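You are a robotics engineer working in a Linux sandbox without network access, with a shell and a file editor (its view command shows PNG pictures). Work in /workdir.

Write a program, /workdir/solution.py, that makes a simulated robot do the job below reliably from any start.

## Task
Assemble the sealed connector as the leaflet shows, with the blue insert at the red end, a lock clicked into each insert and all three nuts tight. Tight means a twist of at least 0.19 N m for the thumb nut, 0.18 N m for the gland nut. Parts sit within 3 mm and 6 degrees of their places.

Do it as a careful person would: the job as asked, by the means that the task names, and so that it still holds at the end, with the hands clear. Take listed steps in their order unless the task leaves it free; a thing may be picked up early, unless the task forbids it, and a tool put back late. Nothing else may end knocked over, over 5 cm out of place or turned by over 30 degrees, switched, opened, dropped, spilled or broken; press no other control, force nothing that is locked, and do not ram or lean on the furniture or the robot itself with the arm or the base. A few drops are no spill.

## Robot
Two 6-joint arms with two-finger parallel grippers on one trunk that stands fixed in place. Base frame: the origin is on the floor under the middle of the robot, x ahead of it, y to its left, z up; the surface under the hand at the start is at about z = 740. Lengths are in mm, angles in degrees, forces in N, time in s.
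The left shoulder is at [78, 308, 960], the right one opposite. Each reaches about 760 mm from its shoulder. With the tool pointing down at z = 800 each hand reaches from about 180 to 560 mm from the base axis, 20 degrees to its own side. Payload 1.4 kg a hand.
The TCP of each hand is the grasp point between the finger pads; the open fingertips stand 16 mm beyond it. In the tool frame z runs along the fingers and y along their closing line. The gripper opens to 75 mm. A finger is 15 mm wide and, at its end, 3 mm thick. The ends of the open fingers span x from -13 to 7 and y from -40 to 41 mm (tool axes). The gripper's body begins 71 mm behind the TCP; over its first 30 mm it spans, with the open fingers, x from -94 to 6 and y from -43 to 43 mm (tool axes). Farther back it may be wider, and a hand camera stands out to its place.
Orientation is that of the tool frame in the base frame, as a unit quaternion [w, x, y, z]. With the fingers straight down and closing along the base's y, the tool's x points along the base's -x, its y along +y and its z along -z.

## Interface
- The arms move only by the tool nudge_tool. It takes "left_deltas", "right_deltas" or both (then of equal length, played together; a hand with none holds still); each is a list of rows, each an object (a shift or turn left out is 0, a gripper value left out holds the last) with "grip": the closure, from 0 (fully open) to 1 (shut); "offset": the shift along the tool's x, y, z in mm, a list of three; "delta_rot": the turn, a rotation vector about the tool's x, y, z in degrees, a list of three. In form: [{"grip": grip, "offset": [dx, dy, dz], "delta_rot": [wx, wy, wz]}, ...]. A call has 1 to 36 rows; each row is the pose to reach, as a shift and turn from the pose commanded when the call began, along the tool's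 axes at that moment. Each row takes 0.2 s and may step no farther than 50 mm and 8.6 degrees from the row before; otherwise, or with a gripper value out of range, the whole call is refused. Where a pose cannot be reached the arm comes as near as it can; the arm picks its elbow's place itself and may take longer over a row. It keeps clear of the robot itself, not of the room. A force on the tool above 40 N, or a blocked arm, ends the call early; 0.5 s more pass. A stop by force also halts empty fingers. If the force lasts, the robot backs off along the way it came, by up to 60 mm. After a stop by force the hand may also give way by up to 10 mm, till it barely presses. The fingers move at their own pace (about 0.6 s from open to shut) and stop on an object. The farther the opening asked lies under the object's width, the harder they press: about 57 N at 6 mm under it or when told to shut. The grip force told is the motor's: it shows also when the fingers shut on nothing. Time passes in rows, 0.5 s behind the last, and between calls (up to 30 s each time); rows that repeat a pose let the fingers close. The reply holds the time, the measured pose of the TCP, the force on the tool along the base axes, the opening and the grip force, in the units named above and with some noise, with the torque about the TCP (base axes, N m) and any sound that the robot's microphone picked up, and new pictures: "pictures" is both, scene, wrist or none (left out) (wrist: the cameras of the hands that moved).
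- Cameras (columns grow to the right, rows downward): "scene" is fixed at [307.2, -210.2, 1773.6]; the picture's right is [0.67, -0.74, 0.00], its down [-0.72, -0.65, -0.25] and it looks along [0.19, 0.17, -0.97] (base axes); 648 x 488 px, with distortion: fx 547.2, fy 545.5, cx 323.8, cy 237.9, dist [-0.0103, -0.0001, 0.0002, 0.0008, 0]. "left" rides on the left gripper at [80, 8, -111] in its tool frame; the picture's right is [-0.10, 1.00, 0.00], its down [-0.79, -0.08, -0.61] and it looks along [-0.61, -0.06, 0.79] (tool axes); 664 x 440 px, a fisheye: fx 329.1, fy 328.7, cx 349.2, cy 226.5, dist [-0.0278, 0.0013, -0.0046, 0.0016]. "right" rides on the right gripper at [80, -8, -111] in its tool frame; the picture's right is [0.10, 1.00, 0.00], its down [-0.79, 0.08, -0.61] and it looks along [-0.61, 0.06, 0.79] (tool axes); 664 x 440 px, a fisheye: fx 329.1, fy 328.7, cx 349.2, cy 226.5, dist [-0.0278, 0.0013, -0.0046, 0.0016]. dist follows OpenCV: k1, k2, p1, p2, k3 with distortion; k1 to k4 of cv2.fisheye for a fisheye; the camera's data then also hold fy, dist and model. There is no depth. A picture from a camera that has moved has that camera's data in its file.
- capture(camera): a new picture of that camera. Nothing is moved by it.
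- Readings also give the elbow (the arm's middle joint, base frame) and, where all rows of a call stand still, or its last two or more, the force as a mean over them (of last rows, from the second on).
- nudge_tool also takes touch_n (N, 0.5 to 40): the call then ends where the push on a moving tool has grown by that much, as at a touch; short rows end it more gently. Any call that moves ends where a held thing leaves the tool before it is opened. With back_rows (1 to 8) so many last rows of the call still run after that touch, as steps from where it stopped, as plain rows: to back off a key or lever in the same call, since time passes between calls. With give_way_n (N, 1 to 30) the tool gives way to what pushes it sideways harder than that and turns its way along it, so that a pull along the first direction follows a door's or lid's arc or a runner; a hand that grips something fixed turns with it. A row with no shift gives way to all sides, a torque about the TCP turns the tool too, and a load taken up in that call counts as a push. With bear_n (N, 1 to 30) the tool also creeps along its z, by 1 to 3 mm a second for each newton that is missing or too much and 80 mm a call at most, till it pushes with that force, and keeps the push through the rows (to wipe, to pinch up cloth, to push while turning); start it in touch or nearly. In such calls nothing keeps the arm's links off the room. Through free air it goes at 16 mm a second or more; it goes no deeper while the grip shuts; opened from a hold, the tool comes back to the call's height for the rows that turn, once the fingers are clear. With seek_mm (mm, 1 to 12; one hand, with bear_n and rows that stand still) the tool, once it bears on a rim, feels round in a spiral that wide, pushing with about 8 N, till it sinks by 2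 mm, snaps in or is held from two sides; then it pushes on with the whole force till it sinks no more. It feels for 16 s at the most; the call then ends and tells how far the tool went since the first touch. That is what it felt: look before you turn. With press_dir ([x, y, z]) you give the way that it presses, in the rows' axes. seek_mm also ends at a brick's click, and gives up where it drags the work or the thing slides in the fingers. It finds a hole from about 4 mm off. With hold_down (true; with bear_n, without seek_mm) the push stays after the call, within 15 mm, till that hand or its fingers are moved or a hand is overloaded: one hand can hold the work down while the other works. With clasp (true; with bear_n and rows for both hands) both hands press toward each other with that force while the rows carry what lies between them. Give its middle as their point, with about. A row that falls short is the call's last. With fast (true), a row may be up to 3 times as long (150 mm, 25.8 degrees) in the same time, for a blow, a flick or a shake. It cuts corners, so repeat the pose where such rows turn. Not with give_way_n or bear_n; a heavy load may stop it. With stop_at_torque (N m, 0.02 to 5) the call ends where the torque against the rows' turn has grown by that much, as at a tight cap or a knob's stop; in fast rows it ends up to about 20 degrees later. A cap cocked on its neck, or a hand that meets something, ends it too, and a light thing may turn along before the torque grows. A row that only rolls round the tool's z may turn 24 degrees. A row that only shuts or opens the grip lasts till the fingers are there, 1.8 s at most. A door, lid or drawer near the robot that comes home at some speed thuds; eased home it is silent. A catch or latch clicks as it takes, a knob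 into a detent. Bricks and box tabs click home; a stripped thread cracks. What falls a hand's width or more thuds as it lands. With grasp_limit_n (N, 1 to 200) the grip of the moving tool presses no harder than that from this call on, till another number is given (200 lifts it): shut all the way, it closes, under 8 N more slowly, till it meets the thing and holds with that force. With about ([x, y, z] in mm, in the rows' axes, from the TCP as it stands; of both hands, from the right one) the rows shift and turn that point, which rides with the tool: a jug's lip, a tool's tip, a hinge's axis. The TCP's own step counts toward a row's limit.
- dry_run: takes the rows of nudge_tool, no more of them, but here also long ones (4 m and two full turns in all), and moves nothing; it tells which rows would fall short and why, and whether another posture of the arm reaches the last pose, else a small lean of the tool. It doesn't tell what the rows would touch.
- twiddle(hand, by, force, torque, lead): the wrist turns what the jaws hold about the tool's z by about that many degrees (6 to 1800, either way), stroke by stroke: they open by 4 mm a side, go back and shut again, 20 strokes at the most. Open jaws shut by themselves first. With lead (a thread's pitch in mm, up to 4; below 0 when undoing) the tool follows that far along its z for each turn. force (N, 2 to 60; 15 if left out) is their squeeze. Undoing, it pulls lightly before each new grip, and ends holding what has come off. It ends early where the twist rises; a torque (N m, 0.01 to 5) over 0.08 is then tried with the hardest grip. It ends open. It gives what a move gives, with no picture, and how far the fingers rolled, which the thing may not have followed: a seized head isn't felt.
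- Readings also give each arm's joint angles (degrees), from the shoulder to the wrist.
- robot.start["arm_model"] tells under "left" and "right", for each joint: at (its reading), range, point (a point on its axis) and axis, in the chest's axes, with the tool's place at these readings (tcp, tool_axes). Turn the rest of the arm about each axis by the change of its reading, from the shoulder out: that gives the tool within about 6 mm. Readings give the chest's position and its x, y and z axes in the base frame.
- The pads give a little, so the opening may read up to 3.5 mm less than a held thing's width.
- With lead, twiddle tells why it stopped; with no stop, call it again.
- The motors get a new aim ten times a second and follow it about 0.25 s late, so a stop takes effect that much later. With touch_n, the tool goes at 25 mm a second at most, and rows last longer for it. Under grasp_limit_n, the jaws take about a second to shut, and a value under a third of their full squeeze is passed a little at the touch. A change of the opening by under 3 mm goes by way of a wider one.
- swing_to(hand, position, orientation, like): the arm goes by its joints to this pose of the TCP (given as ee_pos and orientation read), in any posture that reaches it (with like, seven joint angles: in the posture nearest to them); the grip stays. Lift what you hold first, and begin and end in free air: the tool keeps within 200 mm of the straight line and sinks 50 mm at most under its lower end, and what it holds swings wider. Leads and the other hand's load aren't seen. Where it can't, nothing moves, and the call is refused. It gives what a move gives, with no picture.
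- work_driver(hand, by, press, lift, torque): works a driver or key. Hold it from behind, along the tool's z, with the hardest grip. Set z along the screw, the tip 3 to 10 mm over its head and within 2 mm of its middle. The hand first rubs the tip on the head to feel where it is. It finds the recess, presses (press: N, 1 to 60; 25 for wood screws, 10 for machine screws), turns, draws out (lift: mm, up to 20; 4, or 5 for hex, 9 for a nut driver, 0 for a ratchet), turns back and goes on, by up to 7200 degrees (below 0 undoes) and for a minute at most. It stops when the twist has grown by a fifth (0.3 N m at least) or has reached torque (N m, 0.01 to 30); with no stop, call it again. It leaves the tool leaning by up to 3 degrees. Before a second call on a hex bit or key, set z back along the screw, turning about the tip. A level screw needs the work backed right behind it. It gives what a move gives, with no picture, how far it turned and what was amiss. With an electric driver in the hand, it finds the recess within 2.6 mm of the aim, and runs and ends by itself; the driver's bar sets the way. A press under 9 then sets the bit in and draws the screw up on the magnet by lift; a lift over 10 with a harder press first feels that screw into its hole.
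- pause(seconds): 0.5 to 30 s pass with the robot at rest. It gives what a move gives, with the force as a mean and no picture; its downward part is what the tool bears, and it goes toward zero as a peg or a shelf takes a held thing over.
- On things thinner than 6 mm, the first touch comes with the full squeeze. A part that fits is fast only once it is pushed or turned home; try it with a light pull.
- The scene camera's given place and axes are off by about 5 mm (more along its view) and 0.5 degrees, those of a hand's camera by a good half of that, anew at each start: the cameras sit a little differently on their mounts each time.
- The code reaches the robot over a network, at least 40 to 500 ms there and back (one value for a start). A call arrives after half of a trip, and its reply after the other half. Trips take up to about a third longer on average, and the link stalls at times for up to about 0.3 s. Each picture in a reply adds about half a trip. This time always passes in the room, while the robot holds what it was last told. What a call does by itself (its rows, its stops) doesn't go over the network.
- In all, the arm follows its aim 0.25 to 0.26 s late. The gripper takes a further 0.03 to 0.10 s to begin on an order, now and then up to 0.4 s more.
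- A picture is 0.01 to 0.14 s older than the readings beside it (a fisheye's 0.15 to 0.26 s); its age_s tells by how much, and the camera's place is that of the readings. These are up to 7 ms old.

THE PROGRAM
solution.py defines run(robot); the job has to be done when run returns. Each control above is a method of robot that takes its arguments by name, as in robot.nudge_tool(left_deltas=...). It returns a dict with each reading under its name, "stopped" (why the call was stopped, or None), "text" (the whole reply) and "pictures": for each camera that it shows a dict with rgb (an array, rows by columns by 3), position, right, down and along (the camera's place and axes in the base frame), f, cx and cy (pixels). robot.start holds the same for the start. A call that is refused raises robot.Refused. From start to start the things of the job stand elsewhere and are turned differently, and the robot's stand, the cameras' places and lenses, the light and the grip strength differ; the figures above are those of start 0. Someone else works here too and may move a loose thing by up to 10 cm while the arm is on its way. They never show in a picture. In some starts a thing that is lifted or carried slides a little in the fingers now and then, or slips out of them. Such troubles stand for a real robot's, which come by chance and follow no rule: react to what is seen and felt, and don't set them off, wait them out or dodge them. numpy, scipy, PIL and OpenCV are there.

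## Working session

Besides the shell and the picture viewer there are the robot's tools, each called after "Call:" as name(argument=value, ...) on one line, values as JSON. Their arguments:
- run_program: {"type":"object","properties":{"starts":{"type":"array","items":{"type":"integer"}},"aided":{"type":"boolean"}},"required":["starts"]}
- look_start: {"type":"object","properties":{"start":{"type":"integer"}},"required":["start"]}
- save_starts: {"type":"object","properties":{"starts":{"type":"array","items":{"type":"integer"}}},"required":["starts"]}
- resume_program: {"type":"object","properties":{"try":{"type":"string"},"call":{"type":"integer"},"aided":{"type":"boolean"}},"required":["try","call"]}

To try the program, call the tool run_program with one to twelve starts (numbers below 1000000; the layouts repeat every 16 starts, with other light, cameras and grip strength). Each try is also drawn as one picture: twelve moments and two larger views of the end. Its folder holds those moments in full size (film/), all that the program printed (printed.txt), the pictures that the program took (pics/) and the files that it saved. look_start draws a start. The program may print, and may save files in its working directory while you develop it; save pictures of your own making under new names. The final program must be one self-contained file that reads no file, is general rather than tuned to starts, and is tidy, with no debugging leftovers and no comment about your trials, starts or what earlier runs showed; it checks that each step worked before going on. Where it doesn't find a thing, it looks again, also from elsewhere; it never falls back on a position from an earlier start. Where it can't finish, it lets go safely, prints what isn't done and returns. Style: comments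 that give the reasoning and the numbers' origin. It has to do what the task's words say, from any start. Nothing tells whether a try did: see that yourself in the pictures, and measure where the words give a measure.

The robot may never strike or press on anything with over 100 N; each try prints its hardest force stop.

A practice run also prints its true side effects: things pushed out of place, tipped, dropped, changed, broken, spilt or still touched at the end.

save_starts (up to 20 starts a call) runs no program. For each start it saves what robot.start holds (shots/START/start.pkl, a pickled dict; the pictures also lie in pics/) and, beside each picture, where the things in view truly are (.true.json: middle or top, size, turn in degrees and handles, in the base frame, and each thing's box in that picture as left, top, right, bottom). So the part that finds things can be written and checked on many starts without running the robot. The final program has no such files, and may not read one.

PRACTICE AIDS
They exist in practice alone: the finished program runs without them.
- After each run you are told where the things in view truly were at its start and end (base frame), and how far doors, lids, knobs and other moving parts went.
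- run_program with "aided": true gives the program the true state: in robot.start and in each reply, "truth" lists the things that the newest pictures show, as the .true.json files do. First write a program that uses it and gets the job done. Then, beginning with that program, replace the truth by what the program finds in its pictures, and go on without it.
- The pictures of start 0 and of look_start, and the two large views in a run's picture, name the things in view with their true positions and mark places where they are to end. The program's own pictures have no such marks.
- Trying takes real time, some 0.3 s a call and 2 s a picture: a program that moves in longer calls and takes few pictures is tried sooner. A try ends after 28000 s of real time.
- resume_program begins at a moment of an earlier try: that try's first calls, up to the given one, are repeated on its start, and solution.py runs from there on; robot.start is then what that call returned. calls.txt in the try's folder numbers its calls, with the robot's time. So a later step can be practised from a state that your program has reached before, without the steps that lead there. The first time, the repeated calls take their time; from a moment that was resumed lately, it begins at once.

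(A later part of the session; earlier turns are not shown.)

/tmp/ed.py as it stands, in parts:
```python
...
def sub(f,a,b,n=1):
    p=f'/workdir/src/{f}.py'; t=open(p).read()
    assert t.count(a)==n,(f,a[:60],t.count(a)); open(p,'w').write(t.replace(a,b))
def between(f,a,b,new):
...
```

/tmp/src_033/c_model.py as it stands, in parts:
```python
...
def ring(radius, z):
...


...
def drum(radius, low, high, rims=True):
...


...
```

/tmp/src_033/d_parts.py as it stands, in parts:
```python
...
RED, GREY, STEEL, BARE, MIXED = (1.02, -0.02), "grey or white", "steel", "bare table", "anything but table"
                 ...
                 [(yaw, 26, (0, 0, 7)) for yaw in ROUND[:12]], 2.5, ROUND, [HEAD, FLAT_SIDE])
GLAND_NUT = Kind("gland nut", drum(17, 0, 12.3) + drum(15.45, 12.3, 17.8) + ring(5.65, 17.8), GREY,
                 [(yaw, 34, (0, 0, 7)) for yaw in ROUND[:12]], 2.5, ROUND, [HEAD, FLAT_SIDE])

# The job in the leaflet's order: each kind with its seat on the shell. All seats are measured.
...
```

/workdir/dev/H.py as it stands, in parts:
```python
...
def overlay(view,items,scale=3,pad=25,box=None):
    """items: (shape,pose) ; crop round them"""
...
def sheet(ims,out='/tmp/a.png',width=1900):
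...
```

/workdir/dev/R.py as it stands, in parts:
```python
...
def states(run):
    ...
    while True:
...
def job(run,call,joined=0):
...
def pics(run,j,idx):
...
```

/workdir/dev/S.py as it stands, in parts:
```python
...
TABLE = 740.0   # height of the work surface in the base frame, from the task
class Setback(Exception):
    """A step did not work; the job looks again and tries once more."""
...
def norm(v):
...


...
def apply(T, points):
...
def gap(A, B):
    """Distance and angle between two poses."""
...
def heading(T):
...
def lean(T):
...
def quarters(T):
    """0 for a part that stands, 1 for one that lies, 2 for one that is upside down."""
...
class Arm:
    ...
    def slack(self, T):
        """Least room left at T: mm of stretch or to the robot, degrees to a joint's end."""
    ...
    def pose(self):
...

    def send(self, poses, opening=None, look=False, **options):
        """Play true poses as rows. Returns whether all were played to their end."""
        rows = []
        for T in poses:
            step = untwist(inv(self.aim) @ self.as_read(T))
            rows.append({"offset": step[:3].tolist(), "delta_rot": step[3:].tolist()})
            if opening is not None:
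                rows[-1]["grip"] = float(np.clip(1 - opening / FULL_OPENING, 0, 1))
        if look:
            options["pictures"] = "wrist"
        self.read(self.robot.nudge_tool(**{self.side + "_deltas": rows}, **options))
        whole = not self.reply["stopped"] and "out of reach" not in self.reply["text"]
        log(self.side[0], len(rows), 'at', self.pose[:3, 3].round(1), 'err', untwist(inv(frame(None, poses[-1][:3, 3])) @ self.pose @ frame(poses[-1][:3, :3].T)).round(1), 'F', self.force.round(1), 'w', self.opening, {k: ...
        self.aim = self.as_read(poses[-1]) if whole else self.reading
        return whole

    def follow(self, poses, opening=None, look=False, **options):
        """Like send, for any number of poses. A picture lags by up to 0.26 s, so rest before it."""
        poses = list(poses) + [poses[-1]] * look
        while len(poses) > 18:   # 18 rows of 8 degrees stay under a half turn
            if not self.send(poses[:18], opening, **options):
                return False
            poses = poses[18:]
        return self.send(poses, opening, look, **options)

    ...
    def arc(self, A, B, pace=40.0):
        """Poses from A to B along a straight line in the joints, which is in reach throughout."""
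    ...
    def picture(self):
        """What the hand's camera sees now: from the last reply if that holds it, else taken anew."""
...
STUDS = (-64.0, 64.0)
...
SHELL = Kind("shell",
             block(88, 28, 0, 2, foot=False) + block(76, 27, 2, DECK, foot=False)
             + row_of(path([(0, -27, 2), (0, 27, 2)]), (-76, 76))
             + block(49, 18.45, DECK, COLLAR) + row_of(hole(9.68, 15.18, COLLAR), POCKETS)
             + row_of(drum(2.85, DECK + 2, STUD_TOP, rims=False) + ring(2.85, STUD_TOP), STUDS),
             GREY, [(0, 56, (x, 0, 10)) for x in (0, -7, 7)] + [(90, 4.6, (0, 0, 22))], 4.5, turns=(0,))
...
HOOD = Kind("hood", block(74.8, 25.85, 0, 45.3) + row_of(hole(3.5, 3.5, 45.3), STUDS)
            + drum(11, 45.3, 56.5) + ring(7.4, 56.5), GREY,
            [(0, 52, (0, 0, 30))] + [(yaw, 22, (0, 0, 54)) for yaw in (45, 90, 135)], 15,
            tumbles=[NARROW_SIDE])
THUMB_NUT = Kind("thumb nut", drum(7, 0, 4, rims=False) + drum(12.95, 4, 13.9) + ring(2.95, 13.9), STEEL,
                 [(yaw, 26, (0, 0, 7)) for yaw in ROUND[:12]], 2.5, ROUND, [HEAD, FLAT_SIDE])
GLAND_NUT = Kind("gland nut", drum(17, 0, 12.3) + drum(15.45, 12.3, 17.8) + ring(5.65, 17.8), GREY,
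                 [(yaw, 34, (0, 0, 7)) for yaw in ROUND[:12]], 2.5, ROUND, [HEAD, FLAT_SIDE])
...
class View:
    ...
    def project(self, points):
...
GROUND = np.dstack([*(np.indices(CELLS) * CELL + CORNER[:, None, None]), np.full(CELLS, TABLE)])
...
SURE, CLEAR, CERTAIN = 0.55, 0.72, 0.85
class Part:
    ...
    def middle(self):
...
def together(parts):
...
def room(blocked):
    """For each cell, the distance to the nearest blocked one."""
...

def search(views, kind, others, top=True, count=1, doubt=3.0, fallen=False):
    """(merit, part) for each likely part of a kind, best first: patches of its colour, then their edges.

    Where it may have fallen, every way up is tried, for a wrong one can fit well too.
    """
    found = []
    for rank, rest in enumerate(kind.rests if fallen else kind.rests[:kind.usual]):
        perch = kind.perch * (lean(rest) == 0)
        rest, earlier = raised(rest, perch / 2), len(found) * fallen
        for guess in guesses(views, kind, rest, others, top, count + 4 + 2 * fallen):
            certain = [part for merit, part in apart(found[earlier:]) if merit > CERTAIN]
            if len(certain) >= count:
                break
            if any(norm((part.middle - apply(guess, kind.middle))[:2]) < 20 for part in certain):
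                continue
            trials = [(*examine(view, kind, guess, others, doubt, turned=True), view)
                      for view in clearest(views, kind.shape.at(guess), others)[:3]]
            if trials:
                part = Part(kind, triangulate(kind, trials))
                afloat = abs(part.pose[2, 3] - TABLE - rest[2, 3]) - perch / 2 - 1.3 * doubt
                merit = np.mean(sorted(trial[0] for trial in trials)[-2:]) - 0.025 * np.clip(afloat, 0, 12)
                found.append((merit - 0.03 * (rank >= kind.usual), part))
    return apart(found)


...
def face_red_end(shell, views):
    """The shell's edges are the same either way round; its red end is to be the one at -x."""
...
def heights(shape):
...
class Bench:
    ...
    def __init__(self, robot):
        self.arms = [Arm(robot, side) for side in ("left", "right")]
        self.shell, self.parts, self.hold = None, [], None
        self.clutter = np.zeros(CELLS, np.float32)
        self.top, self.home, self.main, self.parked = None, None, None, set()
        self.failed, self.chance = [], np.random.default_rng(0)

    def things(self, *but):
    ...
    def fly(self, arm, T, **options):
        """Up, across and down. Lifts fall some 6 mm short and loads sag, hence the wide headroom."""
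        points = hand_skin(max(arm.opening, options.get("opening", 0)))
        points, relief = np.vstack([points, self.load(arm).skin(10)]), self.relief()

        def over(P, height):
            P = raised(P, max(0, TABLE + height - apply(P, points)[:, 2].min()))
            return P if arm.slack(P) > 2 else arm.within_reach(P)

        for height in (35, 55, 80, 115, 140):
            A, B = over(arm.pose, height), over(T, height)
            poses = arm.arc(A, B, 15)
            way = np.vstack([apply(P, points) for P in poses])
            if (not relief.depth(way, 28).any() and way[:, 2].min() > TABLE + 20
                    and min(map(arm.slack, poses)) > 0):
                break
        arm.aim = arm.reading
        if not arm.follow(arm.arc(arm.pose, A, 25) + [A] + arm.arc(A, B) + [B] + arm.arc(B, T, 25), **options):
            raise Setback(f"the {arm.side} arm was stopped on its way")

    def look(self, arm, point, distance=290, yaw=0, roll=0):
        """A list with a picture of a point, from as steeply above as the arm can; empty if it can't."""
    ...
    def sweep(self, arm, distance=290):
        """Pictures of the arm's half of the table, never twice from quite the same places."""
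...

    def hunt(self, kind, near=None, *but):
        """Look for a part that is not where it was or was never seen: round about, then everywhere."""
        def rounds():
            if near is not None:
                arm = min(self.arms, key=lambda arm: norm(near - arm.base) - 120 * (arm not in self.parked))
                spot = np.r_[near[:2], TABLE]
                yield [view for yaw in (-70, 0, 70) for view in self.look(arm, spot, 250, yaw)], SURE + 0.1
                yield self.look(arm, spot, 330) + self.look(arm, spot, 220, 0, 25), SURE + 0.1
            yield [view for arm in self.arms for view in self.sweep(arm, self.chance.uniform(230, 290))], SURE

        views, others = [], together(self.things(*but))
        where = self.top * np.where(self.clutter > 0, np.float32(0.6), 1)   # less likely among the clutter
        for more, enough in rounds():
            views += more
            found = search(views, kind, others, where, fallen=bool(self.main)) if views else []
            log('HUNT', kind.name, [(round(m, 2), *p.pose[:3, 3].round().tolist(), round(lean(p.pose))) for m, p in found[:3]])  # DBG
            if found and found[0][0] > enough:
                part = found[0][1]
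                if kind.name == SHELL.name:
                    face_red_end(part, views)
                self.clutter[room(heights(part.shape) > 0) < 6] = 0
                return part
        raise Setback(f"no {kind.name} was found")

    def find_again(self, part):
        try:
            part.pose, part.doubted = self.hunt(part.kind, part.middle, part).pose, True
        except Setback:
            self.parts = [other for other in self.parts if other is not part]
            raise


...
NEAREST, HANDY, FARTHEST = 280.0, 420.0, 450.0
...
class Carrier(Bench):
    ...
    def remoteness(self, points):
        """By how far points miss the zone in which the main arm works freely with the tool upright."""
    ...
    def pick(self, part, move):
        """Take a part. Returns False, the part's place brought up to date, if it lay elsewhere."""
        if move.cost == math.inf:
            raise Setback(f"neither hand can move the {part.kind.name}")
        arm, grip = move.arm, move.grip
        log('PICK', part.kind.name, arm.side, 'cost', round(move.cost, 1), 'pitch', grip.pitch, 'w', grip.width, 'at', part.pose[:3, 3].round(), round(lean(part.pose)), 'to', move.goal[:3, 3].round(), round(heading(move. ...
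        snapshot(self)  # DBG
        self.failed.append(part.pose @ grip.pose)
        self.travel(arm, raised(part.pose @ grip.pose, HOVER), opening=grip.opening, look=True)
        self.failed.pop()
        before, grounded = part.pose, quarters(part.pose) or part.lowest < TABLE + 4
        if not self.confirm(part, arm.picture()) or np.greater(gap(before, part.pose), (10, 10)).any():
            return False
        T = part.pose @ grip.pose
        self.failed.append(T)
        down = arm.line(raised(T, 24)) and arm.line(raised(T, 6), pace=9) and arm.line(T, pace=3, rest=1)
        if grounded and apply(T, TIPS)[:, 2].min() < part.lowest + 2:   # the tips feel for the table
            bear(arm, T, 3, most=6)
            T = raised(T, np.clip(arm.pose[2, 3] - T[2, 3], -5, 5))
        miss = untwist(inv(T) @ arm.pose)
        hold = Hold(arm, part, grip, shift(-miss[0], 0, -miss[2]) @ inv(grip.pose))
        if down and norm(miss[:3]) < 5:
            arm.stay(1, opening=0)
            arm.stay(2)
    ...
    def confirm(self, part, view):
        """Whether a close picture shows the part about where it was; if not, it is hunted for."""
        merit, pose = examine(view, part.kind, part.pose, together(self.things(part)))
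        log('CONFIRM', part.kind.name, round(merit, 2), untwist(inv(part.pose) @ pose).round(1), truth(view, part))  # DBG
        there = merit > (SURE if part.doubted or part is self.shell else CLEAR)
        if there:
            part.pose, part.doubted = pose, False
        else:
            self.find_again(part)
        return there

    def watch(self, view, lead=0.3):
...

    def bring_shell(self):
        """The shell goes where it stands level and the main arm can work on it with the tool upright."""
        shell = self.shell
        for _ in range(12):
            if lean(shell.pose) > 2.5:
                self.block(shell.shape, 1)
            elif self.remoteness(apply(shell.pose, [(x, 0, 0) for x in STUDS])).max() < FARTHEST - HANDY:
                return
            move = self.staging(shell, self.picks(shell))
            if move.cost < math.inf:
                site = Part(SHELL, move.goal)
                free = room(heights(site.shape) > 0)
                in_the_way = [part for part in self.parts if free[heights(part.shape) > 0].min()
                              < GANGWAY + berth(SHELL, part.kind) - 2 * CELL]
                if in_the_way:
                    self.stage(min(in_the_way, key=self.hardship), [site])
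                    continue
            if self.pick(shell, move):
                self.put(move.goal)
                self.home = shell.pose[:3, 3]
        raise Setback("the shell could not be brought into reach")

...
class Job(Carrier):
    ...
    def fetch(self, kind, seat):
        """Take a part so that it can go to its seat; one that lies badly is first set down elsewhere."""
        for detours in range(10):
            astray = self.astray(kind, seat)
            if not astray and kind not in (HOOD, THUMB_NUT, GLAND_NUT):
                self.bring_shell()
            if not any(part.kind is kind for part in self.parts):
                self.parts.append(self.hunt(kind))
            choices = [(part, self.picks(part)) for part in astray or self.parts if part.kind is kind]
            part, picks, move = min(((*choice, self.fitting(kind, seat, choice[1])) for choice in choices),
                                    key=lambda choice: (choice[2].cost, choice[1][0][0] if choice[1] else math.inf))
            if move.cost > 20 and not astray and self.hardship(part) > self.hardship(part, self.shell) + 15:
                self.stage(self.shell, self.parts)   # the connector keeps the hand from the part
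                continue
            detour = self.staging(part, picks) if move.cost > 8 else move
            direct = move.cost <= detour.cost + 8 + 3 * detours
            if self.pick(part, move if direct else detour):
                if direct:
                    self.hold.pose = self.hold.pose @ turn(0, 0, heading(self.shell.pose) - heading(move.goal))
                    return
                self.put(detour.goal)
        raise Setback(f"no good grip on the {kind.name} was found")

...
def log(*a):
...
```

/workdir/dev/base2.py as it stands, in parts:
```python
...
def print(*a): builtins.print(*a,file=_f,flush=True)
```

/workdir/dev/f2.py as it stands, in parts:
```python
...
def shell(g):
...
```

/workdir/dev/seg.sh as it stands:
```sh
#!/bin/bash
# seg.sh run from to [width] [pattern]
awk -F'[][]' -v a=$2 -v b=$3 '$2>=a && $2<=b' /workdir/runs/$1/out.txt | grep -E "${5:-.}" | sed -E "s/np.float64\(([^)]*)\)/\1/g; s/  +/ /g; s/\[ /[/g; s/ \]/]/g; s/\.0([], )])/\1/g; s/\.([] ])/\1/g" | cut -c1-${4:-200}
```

```bash
cd /workdir/dev; export OMP_NUM_THREADS=1; ./seg.sh 033_start47 745 830 160 'view|PICK|CONFIRM|HUNT|HAND|PUT|stopped' | tr '\n' '~' | sed 's/~\[[0-9]*\] view/ v/g' | tr '~' '\n'
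```

```text
[747] view 153
[747] PICK gland nut right cost 1.8 pitch 5 w 34 at [309 -153 740] 0 to [455 -159 807] -6 v 154
[749] CONFIRM gland nut 0.02 [-7 -4.3 0 0 0 -0]  v 155 v 156 v 157
[752] HUNT gland nut [(0.84, 316, -226, 755, 180), (0.63, 715, 192, 744, 0), (0.45, 712, -170, 764, 90)]
[752] PICK gland nut right cost 11.8 pitch 142 w 34 at [316 -226 755] 180 to [320 1 757] 180 v 158
[753] CONFIRM gland nut 1 [-1.2 -0.8 2.9 0 -0.2 0]  v 159
[759] HAND 0.98 1 47 [-1.3 -0.2 -0.4] [0.1 -0.5 0.1] 31.8 v 160
[761] HAND 0.96 0.97 50 [-0.3 0 0.2] [0.1 -0.6 0.1] 31.8
[769] PUT [2.5 -3.3 4.4 -1.3 -0.6 -0.3] [-1.9 -1.4 5.8] v 161
[772] CONFIRM gland nut 0.5 [1.6 -1.5 0.5 -0.4 -0.3 0]  v 162 v 163 v 164
[776] HUNT gland nut [(0.68, 317, 19, 762, 90), (0.37, 709, -168, 767, 90), (0.27, 717, -6, 765, 180)]
[776] PICK gland nut right cost 13.7 pitch 35 w 34 at [317 19 762] 90 to [455 -159 807] 99 v 165
[777] CONFIRM gland nut 0.5 [8.6 3.1 2.2 0.4 0.8 0]  v 166 v 167 v 168
[781] HUNT gland nut [(0.72, 317, 18, 761, 90), (0.33, 717, -163, 744, 0), (0.29, 718, -5, 765, 180)]
[781] PICK gland nut right cost 13.8 pitch 35 w 34 at [317 18 761] 90 to [455 -159 807] 99 v 169
[782] CONFIRM gland nut 0.55 [7.3 4.2 0.5 0.7 0.9 0]  v 170 v 171 v 172
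[786] HUNT gland nut [(0.67, 317, 19, 762, 90), (0.34, 719, -168, 744, 0), (0.26, 718, -27, 765, 180)]
[786] PICK gland nut right cost 12.9 pitch 35 w 34 at [317 19 762] 90 to [455 -159 807] 99 v 173
[787] CONFIRM gland nut 0.52 [7.5 4.2 1.8 2.3 0.8 0]  v 174 v 175 v 176
[791] HUNT gland nut [(0.69, 318, 2, 762, 90), (0.36, 718, -167, 745, 0), (0.31, 719, -31, 765, 180)]
[791] PICK gland nut left cost 38.8 pitch 45 w 34 at [318 2 762] 90 to [455 -159 807] 9 v 177
[794] CONFIRM gland nut 0.27 [7.4 -5 1.4 0.3 -0.3 0]  v 178 v 179 v 180
[797] HUNT gland nut [(0.66, 319, 15, 758, 90), (0.27, 716, 146, 741, 0), (0.21, 726, -13, 750, 0)]
[797] PICK gland nut right cost 15.6 pitch 37 w 34 at [319 15 758] 90 to [455 -159 807] 99 v 181
[801] CONFIRM gland nut 0.59 [3.2 2.4 -1.7 1.7 0.6 0]  v 182
[807] HAND 0.87 0.88 163 [0.8 -0 1] [0.2 -1.8 0.1] 31.8 v 183
[809] HAND 0.83 0.84 159 [0.7 0.1 0.2] [-0.1 -0.8 -0.1] 31.8 v 184
[810] HAND 0.84 0.86 161 [0.2 -0 -0.2] [-0.2 -0.6 -0.2] 31.8 v 185 v 186 v 187 v 188
```

```bash
cd /workdir/dev; export OMP_NUM_THREADS=1; cat > q2.py <<'E'
from R import *
run='033_start47'
ims=[]
j=job(run,752); g=[p for p in j.parts if p.kind is GLAND_NUT][0]
for v in pics(run,j,[155,156,157,158]): ims.append(overlay(v,[(GLAND_NUT.shape,g.pose)],3,pad=15))
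j=job(run,776); g=[p for p in j.parts if p.kind is GLAND_NUT][0]
for v in pics(run,j,[161,162,163,164,165,177,181,182]):
    c=v.project(g.middle).astype(int); 
    if v.call>=805: c=np.array([350,300])
    ims.append(overlay(v,[],3,box=(max(c[0]-70,0),max(c[1]-70,0),c[0]+70,c[1]+70)))
sheet(ims)
E
python q2.py
```

```text
(no output)
```

View /tmp/a.png

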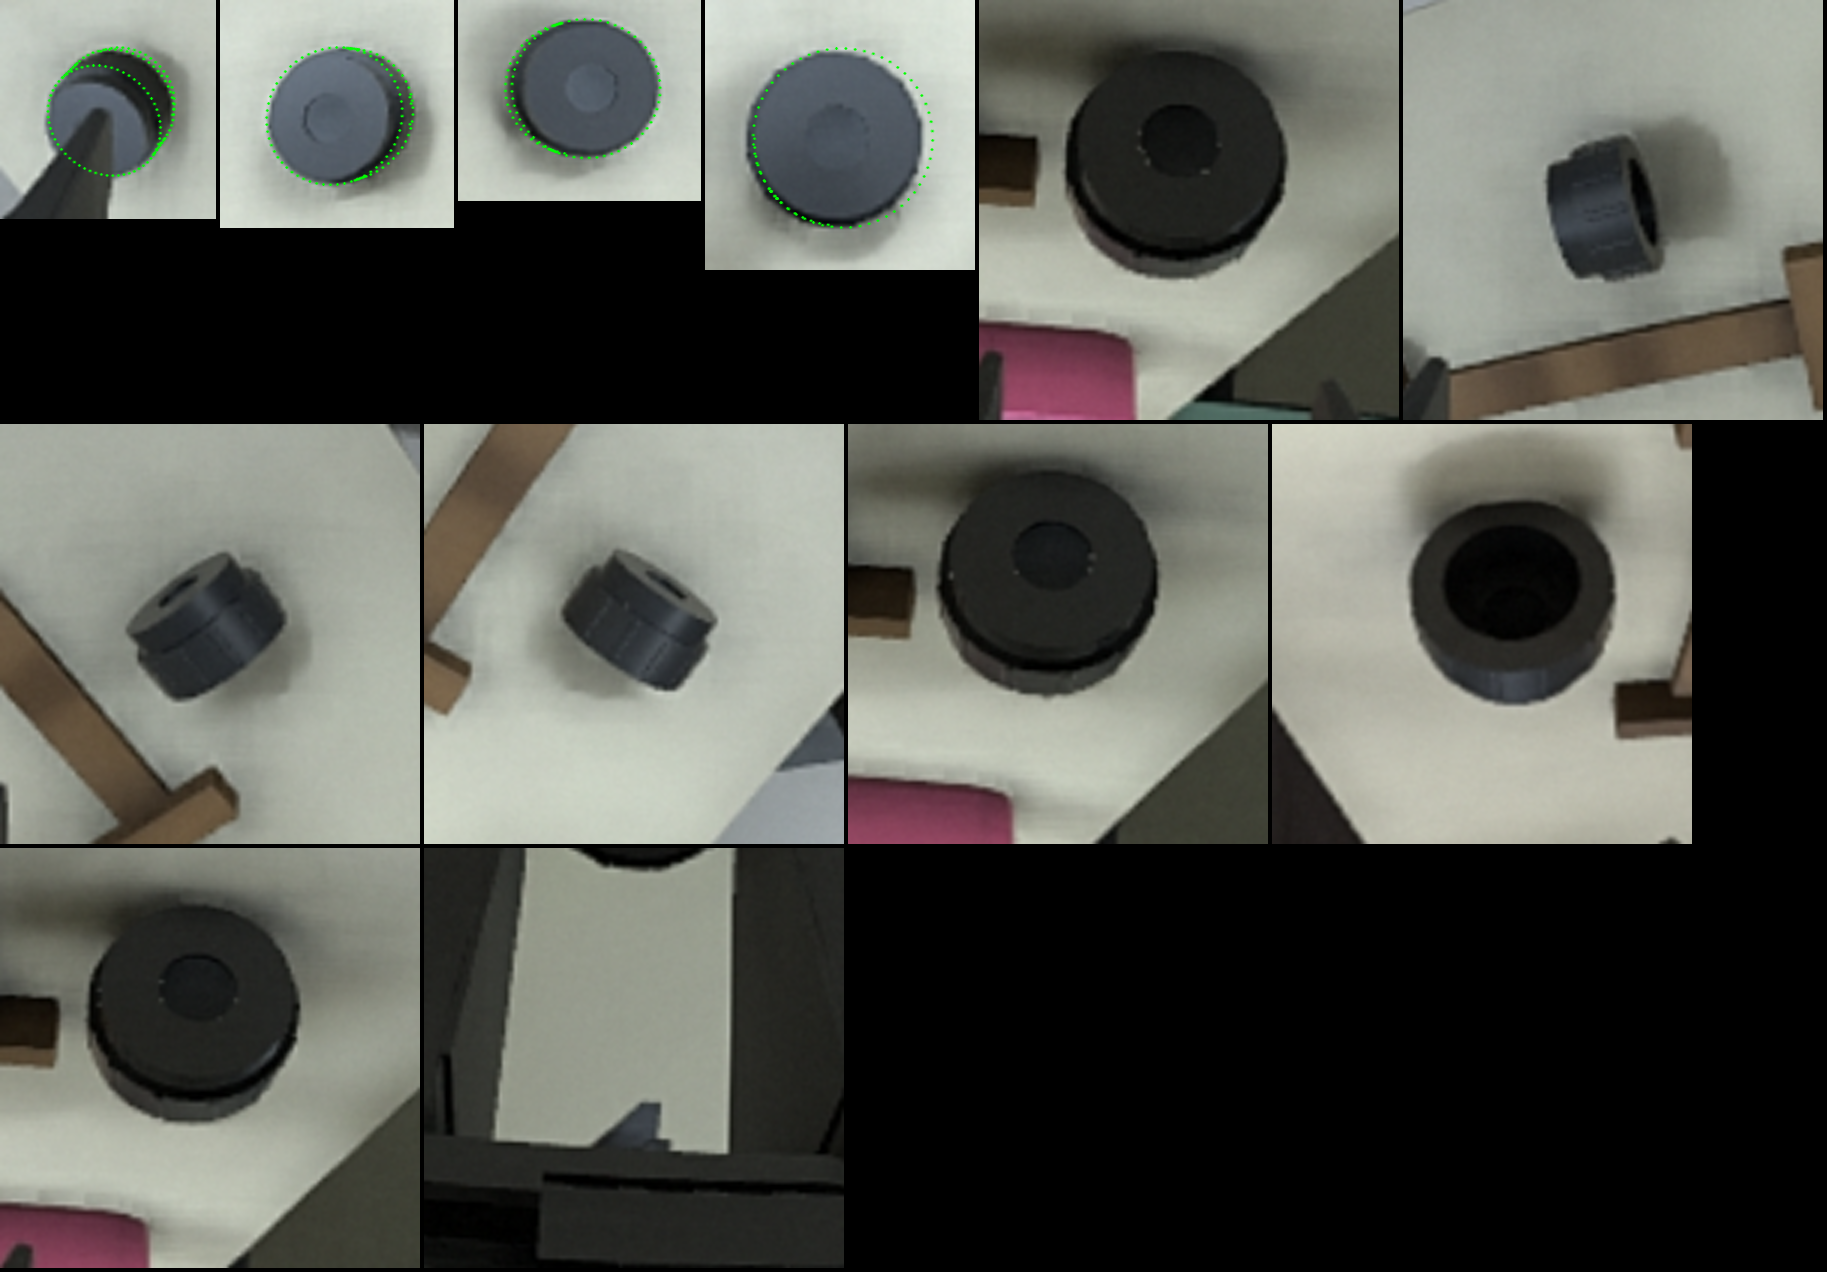

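```bash
cd /workdir/dev; export OMP_NUM_THREADS=1; ./seg.sh 033_start45 551 569 150 '\] [lr] |view'; cat > q3.py <<'E'
from R import *
for run,name in (('033_start21','hood'),('033_start43','green insert'),('033_start23','white insert'),('033_start38','yellow insert'),('033_start45','hood')):
    last=None
    for s in states(run):
        for n,p in s['parts']:
            if n==name:
                k=(round(p[0,3]/8),round(p[1,3]/8))
                if k!=last: print(run,name,s['call'],p[:3,3].round(),round(heading(p))); last=k
E
python q3.py; sed -n 1,127p ../src/c_model.py | grep -n -A14 "def ring\|def drum"
```

```text
[551] r 2 at [377.3 -126.3 760.4] err [1 0.6 2.6 -0.1 -0.1 -0.1] F [-2.6 -1.7 5] w 53.6 
[552] r 2 at [377.4 -125.3 761.1] err [0 1 0.7 0 -0.1 0.1] F [-0.6 0.1 1.7] w 53.6 
[553] r 1 at [384.8 -121.1 763.5] err [7.4 4.2 2.4 1 -1.8 0] F [-0.1 -0 0.1] w 69.8 
[554] r 5 at [385.9 -119.7 808.4] err [1.1 1.3 -0.1 0.1 -0.1 0.2] F [0.1 -1 -0.2] w 69.8 
[554] view 123
[555] r 17 at [289.7 -93.3 810.8] err [-0.4 0.4 3.6 0.4 0.4 -0.2] F [2.2 -2.4 6.4] w 51.8 
[555] view 124
[556] r 18 at [281.7 -88.3 881.8] err [-0 -1 -1.9 0.5 -0.3 0.4] F [-0.7 0.1 -0.4] w 74.9 
[557] r 9 at [303.9 -66.9 866.6] err [-1.6 -0.8 -1.5 0.4 -0.4 0.5] F [-0.5 -0.2 -0.7] w 74.9 
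[557] view 125
[558] r 14 at [298.9 -72.2 864.3] err [2.1 0.1 -0.3 -0.5 0.1 -0.6] F [-0.8 -1.4 -0.1] w 74.9 
[558] view 126
[559] r 14 at [296.7 -83.4 867.9] err [-1.9 -0 -0.2 0 -0.1 0.1] F [0.7 0.8 -0.2] w 74.9 
[559] view 127
[560] r 18 at [456.7 -144.6 871.1] err [1.5 1.4 -0.9 0.5 -0.1 0.3] F [-1 -1 -0.4] w 40 
[561] r 4 at [456.1 -145.3 804.8] err [0.9 0.7 0.7 0.6 -0.1 0.2] F [0.3 -0.9 -0.3] w 40 
[561] view 128
[562] r 1 at [459.8 -148.2 781.9] err [-0.1 -0.2 -0.5 -0 0.2 -0.1] F [-1.8 -0.3 0.7] w 40 
[563] r 2 at [460.2 -147.6 764.6] err [0.3 0.4 0.3 -0.3 -0 0.2] F [-0.7 0.6 -0.2] w 40 
[564] r 4 at [460.8 -147.5 759.3] err [0.9 0.5 0.9 -0.3 -0 0.2] F [-0.7 -0.6 0.5] w 40 
[565] r 1 at [460.8 -147.3 759.2] err [0 0.2 -0 0.1 -0 0] F [-0.4 0.1 1.1] w 23.4 
[566] r 2 at [460.8 -147.3 759.2] err [0 0 0 0 0 0] F [-0.3 -0.1 1.5] w 23.4 
[567] r 4 at [460.7 -147.7 786.6] err [-0.1 -0.4 -2.6 -0.1 0 -0] F [1.6 0.3 -1] w 23.4 
[567] view 129
[568] r 12 at [346.2 -173 862] err [-1.1 0.8 2.3 0 -0.5 -0.2] F [-0.1 0.6 0.2] w 23.4 
[568] view 130
[569] r 8 at [390 -101.9 868] err [0.3 1.2 -0.1 0.3 0.3 -0.2] F [-0.4 -0.1 0.8] w 23.4 
[569] view 131
033_start21 hood 26 [ 569. -149.  740.] 7
033_start21 hood 412 [ 521. -192.  741.] 3
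033_start43 green insert 25 [517.  51. 740.] 40
033_start43 green insert 111 [450. 107. 743.] 43
033_start43 green insert 129 [350.   9. 741.] -89
033_start23 white insert 26 [533. 122. 740.] 69
033_start23 white insert 123 [390. -41. 744.] 0
033_start38 yellow insert 26 [418.  82. 740.] 118
033_start38 yellow insert 170 [413.  61. 743.] 116
033_start38 yellow insert 174 [402.  -0. 742.] 111
033_start45 hood 26 [ 604. -125.  740.] 84
98:def ring(radius, z):
99-    angles = np.linspace(0, math.tau, max(12, round(3.5 * radius)), endpoint=False)
100-    c, s = np.cos(angles), np.sin(angles)
101-    return Shape((), np.c_[radius * c, radius * s, 0 * c + z], np.c_[-s, c, 0 * c])
102-
103-
104-def solid(corners):
105-    corners = np.array(corners, float)
106-    return Shape([(np.unique(ConvexHull(corners).equations.round(6), axis=0), corners)])
107-
108-
109-def block(x, y, low, high, foot=True):
110-    """A box of half widths x and y between two heights."""
111-    bottom, top = oblong(x, y, low), oblong(x, y, high)
112-    shape = solid(bottom + top) + path(top, closed=True)
--
118:def drum(radius, low, high, rims=True):
119-    angles = np.linspace(0, math.tau, 16, endpoint=False)
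120-    shape = solid([(radius * math.cos(a), radius * math.sin(a), z) for a in angles for z in (low, high)])
121-    shape += Shape(rounds=[(shift(0, 0, low), radius, height := high - low)])
122-    return shape + ring(radius, low) + ring(radius, low + height) if rims else shape
123-
124-
125-def row_of(shape, places):
126-    return sum((shape.at(shift(x, 0, 0)) for x in places), Shape())
127-
```

```bash
cd /workdir/dev; export OMP_NUM_THREADS=1; grep -E "^ *(553|554|555|556) " ../runs/033_start45/calls.txt | cut -c1-300; cat > q4.py <<'E'
from R import *
run='033_start45'
j=job(run,554,joined=11)
V=pics(run,j,[123,124,125,126])
ims=[overlay(v,[(j.shell.kind.shape,j.shell.pose)],1.4,box=(0,0,664,440)) for v in V]
sheet(ims)
a=j.main; a.reading=V[0].reading; a.opening=V[0].opening
T=V[1].hand
print(a.pose.round(2),T.round(2))
def follow(poses,**o):
    for P in poses: print(P[:3,3].round(), round(heading(P)), round(lean(P)), round(a.slack(P),1))
    return True
a.follow=follow
j.fly(a,T,opening=52)
E
python q4.py
```

```text
553 1153.9 s nudge_tool
554 1155.5 s nudge_tool
555 1165.0 s nudge_tool
556 1169.7 s nudge_tool
[[  -0.45   -0.86    0.23  385.86]
 [  -0.78    0.51    0.38 -119.73]
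 [  -0.44   -0.01   -0.9   808.39]
 [   0.      0.      0.      1.  ]] [[  0.45  -0.88  -0.18 289.67]
 [ -0.82  -0.48   0.3  -93.31]
 [ -0.35   0.01  -0.94 810.8 ]
 [  0.     0.     0.     1.  ]]
[ 387. -119.  829.] -120 154 53.6
[ 387. -119.  851.] -120 154 56.1
[ 386. -120.  873.] -120 154 58.5
[ 386. -120.  873.] -120 154 58.5
[ 374. -116.  872.] -112 155 58.3
[ 362. -113.  871.] -105 157 58.1
[ 350. -109.  871.] -98 158 56.5
[ 338. -106.  871.] -90 159 54.0
[ 326. -103.  871.] -83 159 51.4
[314. -99. 871.] -76 160 48.9
[302. -96. 872.] -68 160 46.4
[290. -93. 873.] -61 159 41.6
[290. -93. 873.] -61 159 41.6
[291. -92. 852.] -61 159 41.6
[291. -92. 831.] -61 159 41.6
[290. -93. 811.] -61 159 39.8
```

View /tmp/a.png

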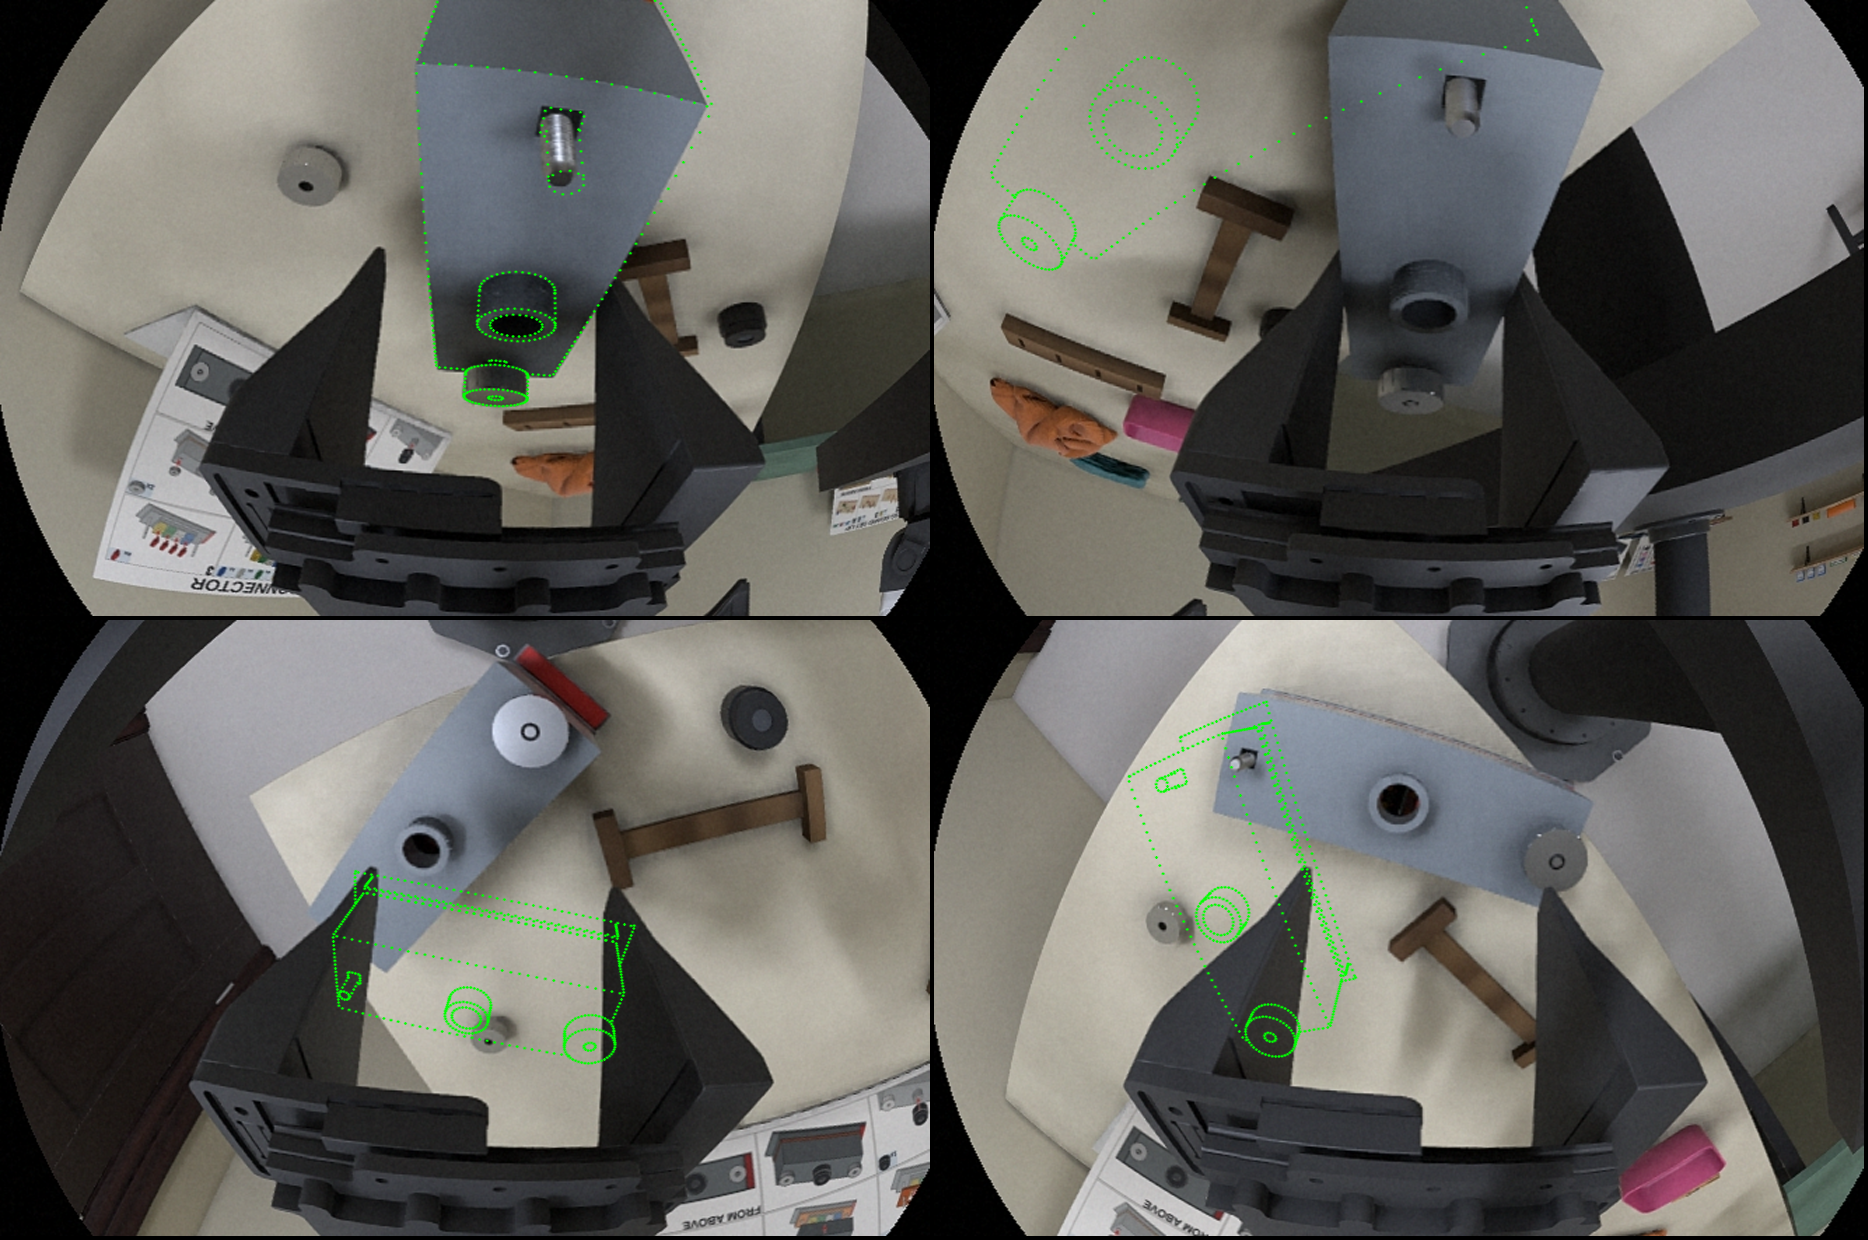

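```bash
cd /workdir/dev; export OMP_NUM_THREADS=1; cat > e11.py <<'E'
from ed import *
# the grip changes only once the hand is up
sub('b_arm','''    def send(self, poses, opening=None, look=False, **options):
        """Play true poses as rows. Returns whether all were played to their end."""''','''    def send(self, poses, opening=None, look=False, wait=0, **options):
        """Play true poses as rows, the fingers moving after wait of them. Returns whether all were played."""''')
sub('b_arm','if opening is not None:\n','if opening is not None and len(rows) > wait:\n')
sub('b_arm','def follow(self, poses, opening=None, look=False, **options):','def follow(self, poses, opening=None, look=False, wait=0, **options):')
sub('b_arm','''            if not self.send(poses[:18], opening, **options):
                return False
            poses = poses[18:]
        return self.send(poses, opening, look, **options)''','''            if not self.send(poses[:18], opening, False, wait, **options):
                return False
            poses, wait = poses[18:], 0
        return self.send(poses, opening, look, wait, **options)''')
sub('i_look','''        arm.aim = arm.reading
        if not arm.follow(arm.arc(arm.pose, A, 25) + [A] + arm.arc(A, B) + [B] + arm.arc(B, T, 25), **options):''','''        arm.aim = arm.reading
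        up = arm.arc(arm.pose, A, 25) + [A]   # the fingers may still be round something, so they wait
        if not arm.follow(up + arm.arc(A, B) + [B] + arm.arc(B, T, 25), wait=len(up), **options):''')
# undersides
sub('d_parts','drum(17, 0, 12.3) + drum(15.45, 12.3, 17.8) + ring(5.65, 17.8), GREY,','ring(11.5, 0) + drum(17, 0, 12.3) + drum(15.45, 12.3, 17.8) + ring(5.65, 17.8),\n                 GREY,')
sub('d_parts','GREY,\n                 [(yaw, 34,','GREY, [(yaw, 34,')
E
python e11.py; grep -n -A3 "^GLAND_NUT" ../src/d_parts.py; sed -n 1,97p ../src/c_model.py
```

```text
92:GLAND_NUT = Kind("gland nut", ring(11.5, 0) + drum(17, 0, 12.3) + drum(15.45, 12.3, 17.8) + ring(5.65, 17.8),
93-                 GREY, [(yaw, 34, (0, 0, 7)) for yaw in ROUND[:12]], 2.5, ROUND, [HEAD, FLAT_SIDE])
94-
95-# The job in the leaflet's order: each kind with its seat on the shell. All seats are measured.

# ---------------------------------------------------------------- shapes

class Shape:
    """A rigid thing: convex solids that hide and collide, and the edges that a camera sees of it.

    solids: (planes, corners); points and tangents: samples along the edges;
    rounds: (pose, radius, height) of cylinders, whose outline depends on the view.
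    """

    def __init__(self, solids=(), points=np.zeros((0, 3)), tangents=np.zeros((0, 3)), rounds=()):
        self.solids, self.points, self.tangents = list(solids), points, tangents
        self.rounds = list(rounds)

    def __add__(self, other):
        return Shape(self.solids + other.solids, np.vstack([self.points, other.points]),
                     np.vstack([self.tangents, other.tangents]), self.rounds + other.rounds)

    def at(self, T):
        solids = [(planes @ inv(T), apply(T, corners)) for planes, corners in self.solids]
        return Shape(solids, apply(T, self.points), self.tangents @ T[:3, :3].T,
                     [(T @ C, radius, height) for C, radius, height in self.rounds])

    def body(self):
        return Shape(self.solids)

    @property
    def corners(self):
        return np.vstack([corners for _, corners in self.solids])

    def hides(self, points, eye, margin=-0.12):
        """Which points cannot be seen from eye. A negative margin keeps the shape's own edges."""
        hidden = np.zeros(len(points), bool)
        for planes, _ in self.solids:
            near = points @ planes[:, :3].T + (planes[:, 3] - margin)
            far = planes[:, :3] @ eye + (planes[:, 3] - margin)
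            cross = near / (near - far + 1e-12)
            enter = np.where(near > 0, np.where(far > 0, 2.0, cross), 0.0).max(1)
            leave = np.where((near <= 0) & (far > 0), cross, 1.0).min(1)
            hidden |= enter < leave
        return hidden

    def edges(self, eye):
        """Points and tangents of the edges that show from eye."""
        points, tangents = [self.points], [self.tangents]
        for C, radius, height in self.rounds:
            x, y, _ = apply(inv(C), eye)
            if math.hypot(x, y) > radius:
                half = math.acos(radius / math.hypot(x, y))
                for angle in math.atan2(y, x) + np.array([-half, half]):
                    foot = radius * np.array([math.cos(angle), math.sin(angle), 0.0])
                    side = path([foot, foot + [0, 0, height]]).at(C)
                    points.append(side.points)
                    tangents.append(side.tangents)
        points, tangents = np.vstack(points), np.vstack(tangents)
        seen = ~self.hides(points, eye)
        return points[seen], tangents[seen]

    def distance(self, points):
        """How far each point lies outside (a lower bound); negative inside."""
        far = np.full(len(points), np.inf)
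        for planes, _ in self.solids:
            far = np.minimum(far, (points @ planes[:, :3].T + planes[:, 3]).max(1))
        return far

    def skin(self, spacing):
        """Points all over the solids' faces."""
        points = []
        for _, corners in self.solids:
            for a, b, c in corners[ConvexHull(corners).simplices]:
                count = math.ceil(max(norm(b - a), norm(c - a), norm(c - b)) / spacing)
                points += [a + ((b - a) * i + (c - a) * j) / count
                           for i in range(count + 1) for j in range(count + 1 - i)]
        points = np.reshape(points, (-1, 3))
        return points[np.unique((points / (0.6 * spacing)).round(), axis=0, return_index=True)[1]]


def path(corners, closed=False, spacing=1.6):
    """Edges from corner to corner. Long ones are sampled more thinly, so that no edge rules."""
    corners = np.array(corners, float)
    points, tangents = [], []
    for a, b in zip(corners, np.roll(corners, -1, 0) if closed else corners[1:]):
        length = norm(b - a)
        count = max(1, round(min(length / spacing, 12 + length / (4 * spacing))))
        points.append(a + (np.arange(count)[:, None] + 0.5) / count * (b - a))
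        tangents.append(np.tile((b - a) / length, (count, 1)))
    return Shape((), np.vstack(points), np.vstack(tangents))


def oblong(x, y, z):
    return [(-x, -y, z), (x, -y, z), (x, y, z), (-x, y, z)]


def hole(x, y, z):
    return path(oblong(x, y, z), closed=True)
```

```bash
cd /workdir/dev; export OMP_NUM_THREADS=1; cat > e12.py <<'E'
from ed import *
between('i_look','    def hunt(self, kind, near=None, *but):','    def find_again(self, part):','''    def hunt(self, kind, lost=None):
        """Look for a part that is not where it was or was never seen: round about, then everywhere."""
        fell = not lost or lost.lowest > TABLE + 20

        def rounds():
            if lost:
                spot = np.r_[lost.middle[:2], TABLE]
                arm = min(self.arms, key=lambda arm: norm(spot - arm.base) - 120 * (arm not in self.parked))
                near = fell | (np.linalg.norm(GROUND - spot, axis=2) < 140)   # others move things by 100 mm
                yield [view for yaw in (-70, 0, 70) for view in self.look(arm, spot, 250, yaw)], near, SURE + 0.1
                yield self.look(arm, spot, 330) + self.look(arm, spot, 220, 0, 25), near, SURE + 0.1
            yield [view for arm in self.arms for view in self.sweep(arm, self.chance.uniform(230, 290))], 1, SURE

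        def weigh(merit, part):
            """Only a fall turns a part right over. Each close look that refuted a find halves its lead."""
            merit -= 0.1 * (quarters(part.pose) == 2 and not fell)
            refutals = sum(other.kind.name == kind.name and norm(other.middle - part.middle) < 20
                           and quarters(other.pose) == quarters(part.pose) for other in self.refuted)
            return min(merit, SURE + (merit - SURE) / 2 ** refutals)

        views, others = [], together(self.things(lost))
        where = self.top * np.where(self.clutter > 0, np.float32(0.6), 1)   # less likely among the clutter
        for more, zone, enough in rounds():
            views += more
            found = search(views, kind, others, where * zone, fallen=bool(self.main), weigh=weigh) if views else []
            log('HUNT', kind.name, [(round(m, 2), *p.pose[:3, 3].round().tolist(), round(lean(p.pose))) for m, p in found[:3]])  # DBG
            if found and found[0][0] > enough:
                part = found[0][1]
                if kind.name == SHELL.name:
                    face_red_end(part, views)
                self.clutter[room(heights(part.shape) > 0) < 6] = 0
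                return part
        raise Setback(f"no {kind.name} was found")

''')
sub('i_look','self.hunt(part.kind, part.middle, part).pose','self.hunt(part.kind, part).pose')
sub('i_look','self.failed, self.chance = [], np.random.default_rng(0)','self.failed, self.refuted, self.chance = [], [], np.random.default_rng(0)')
sub('g_find','count=1, doubt=3.0, fallen=False):','count=1, doubt=3.0, fallen=False, weigh=lambda merit, _: merit):')
sub('g_find','found.append((merit - 0.03 * (rank >= kind.usual), part))','found.append((weigh(merit - 0.03 * (rank >= kind.usual), part), part))')
sub('j_carry','''        else:
            self.find_again(part)
        return there''','''        else:
            self.refuted += [copy.copy(part)] * part.doubted
            self.find_again(part)
        return there''')
sub('j_carry','''        self.failed.pop()
        before, grounded = part.pose, quarters(part.pose) or part.lowest < TABLE + 4
        if not self.confirm(part, arm.picture()) or np.greater(gap(before, part.pose), (10, 10)).any():
            return False
        T = part.pose @ grip.pose
        self.failed.append(T)
''','''        before, doubted, grounded = part.pose, part.doubted, quarters(part.pose) or part.lowest < TABLE + 4
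        if not self.confirm(part, arm.picture()) or np.greater(gap(before, part.pose), (10, 10)).any():
            if not doubted:   # a second miss may be down to the posture
                self.failed.pop()
            return False
        T = self.failed[-1] = part.pose @ grip.pose
''')
sub('k_job','''            if not astray and kind not in (HOOD, THUMB_NUT, GLAND_NUT):
                self.bring_shell()
''','''            if not astray:   # with loose parts on it, the shell is moved only if there is no other way
                self.bring_shell(12 * (kind in (HOOD, THUMB_NUT, GLAND_NUT)))
''')
sub('j_carry','def bring_shell(self):','def bring_shell(self, leniency):')
sub('j_carry','''            elif self.remoteness(apply(shell.pose, [(x, 0, 0) for x in STUDS])).max() < FARTHEST - HANDY:
                return''','''            elif self.remoteness(studs).max() < FARTHEST - HANDY + leniency:
                return''')
sub('j_carry','''            if lean(shell.pose) > 2.5:''','''            studs = apply(shell.pose, [(x, 0, 0) for x in STUDS])
            if lean(shell.pose) > 2.5:''')
E
cat ed.py; python e12.py; grep -n "def quarters" -A4 ../src/*.py; for s in 32 36 19 21 23 24 34 38 43 44 45 47; do grep -E "CONFIRM shell|\] SHELL" ../runs/033_start$s/out.txt | python -c "
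import sys,re
m=0
for l in sys.stdin:
    v=[float(x) for x in re.search(r'\] [A-Za-z ]+[0-9. ]+\[([^]]*)\]',l).group(1).split()]
    m=max(m,(v[3]**2+v[4]**2)**.5)
print('$s max tilt step',round(m,1))"; done
```

```text
import sys
def sub(f,a,b,n=1):
    p=f'/workdir/src/{f}.py'; t=open(p).read()
    assert t.count(a)==n,(f,a[:60],t.count(a)); open(p,'w').write(t.replace(a,b))
def between(f,a,b,new):
    p=f'/workdir/src/{f}.py'; t=open(p).read()
    assert t.count(a)==1,(f,a,t.count(a)); i=t.index(a); j=t.index(b,i+1) if b else len(t); open(p,'w').write(t[:i]+new+t[j:])
../src/a_geom.py:100:def quarters(T):
../src/a_geom.py-101-    """0 for a part that stands, 1 for one that lies, 2 for one that is upside down."""
../src/a_geom.py-102-    return round(lean(T) / 90)
../src/a_geom.py-103-
../src/a_geom.py-104-
32 max tilt step 2.5
36 max tilt step 2.2
19 max tilt step 1.1
21 max tilt step 1.0
23 max tilt step 1.1
24 max tilt step 2.4
34 max tilt step 0.9
38 max tilt step 0.7
43 max tilt step 2.5
44 max tilt step 1.4
45 max tilt step 1.8
47 max tilt step 1.6
```

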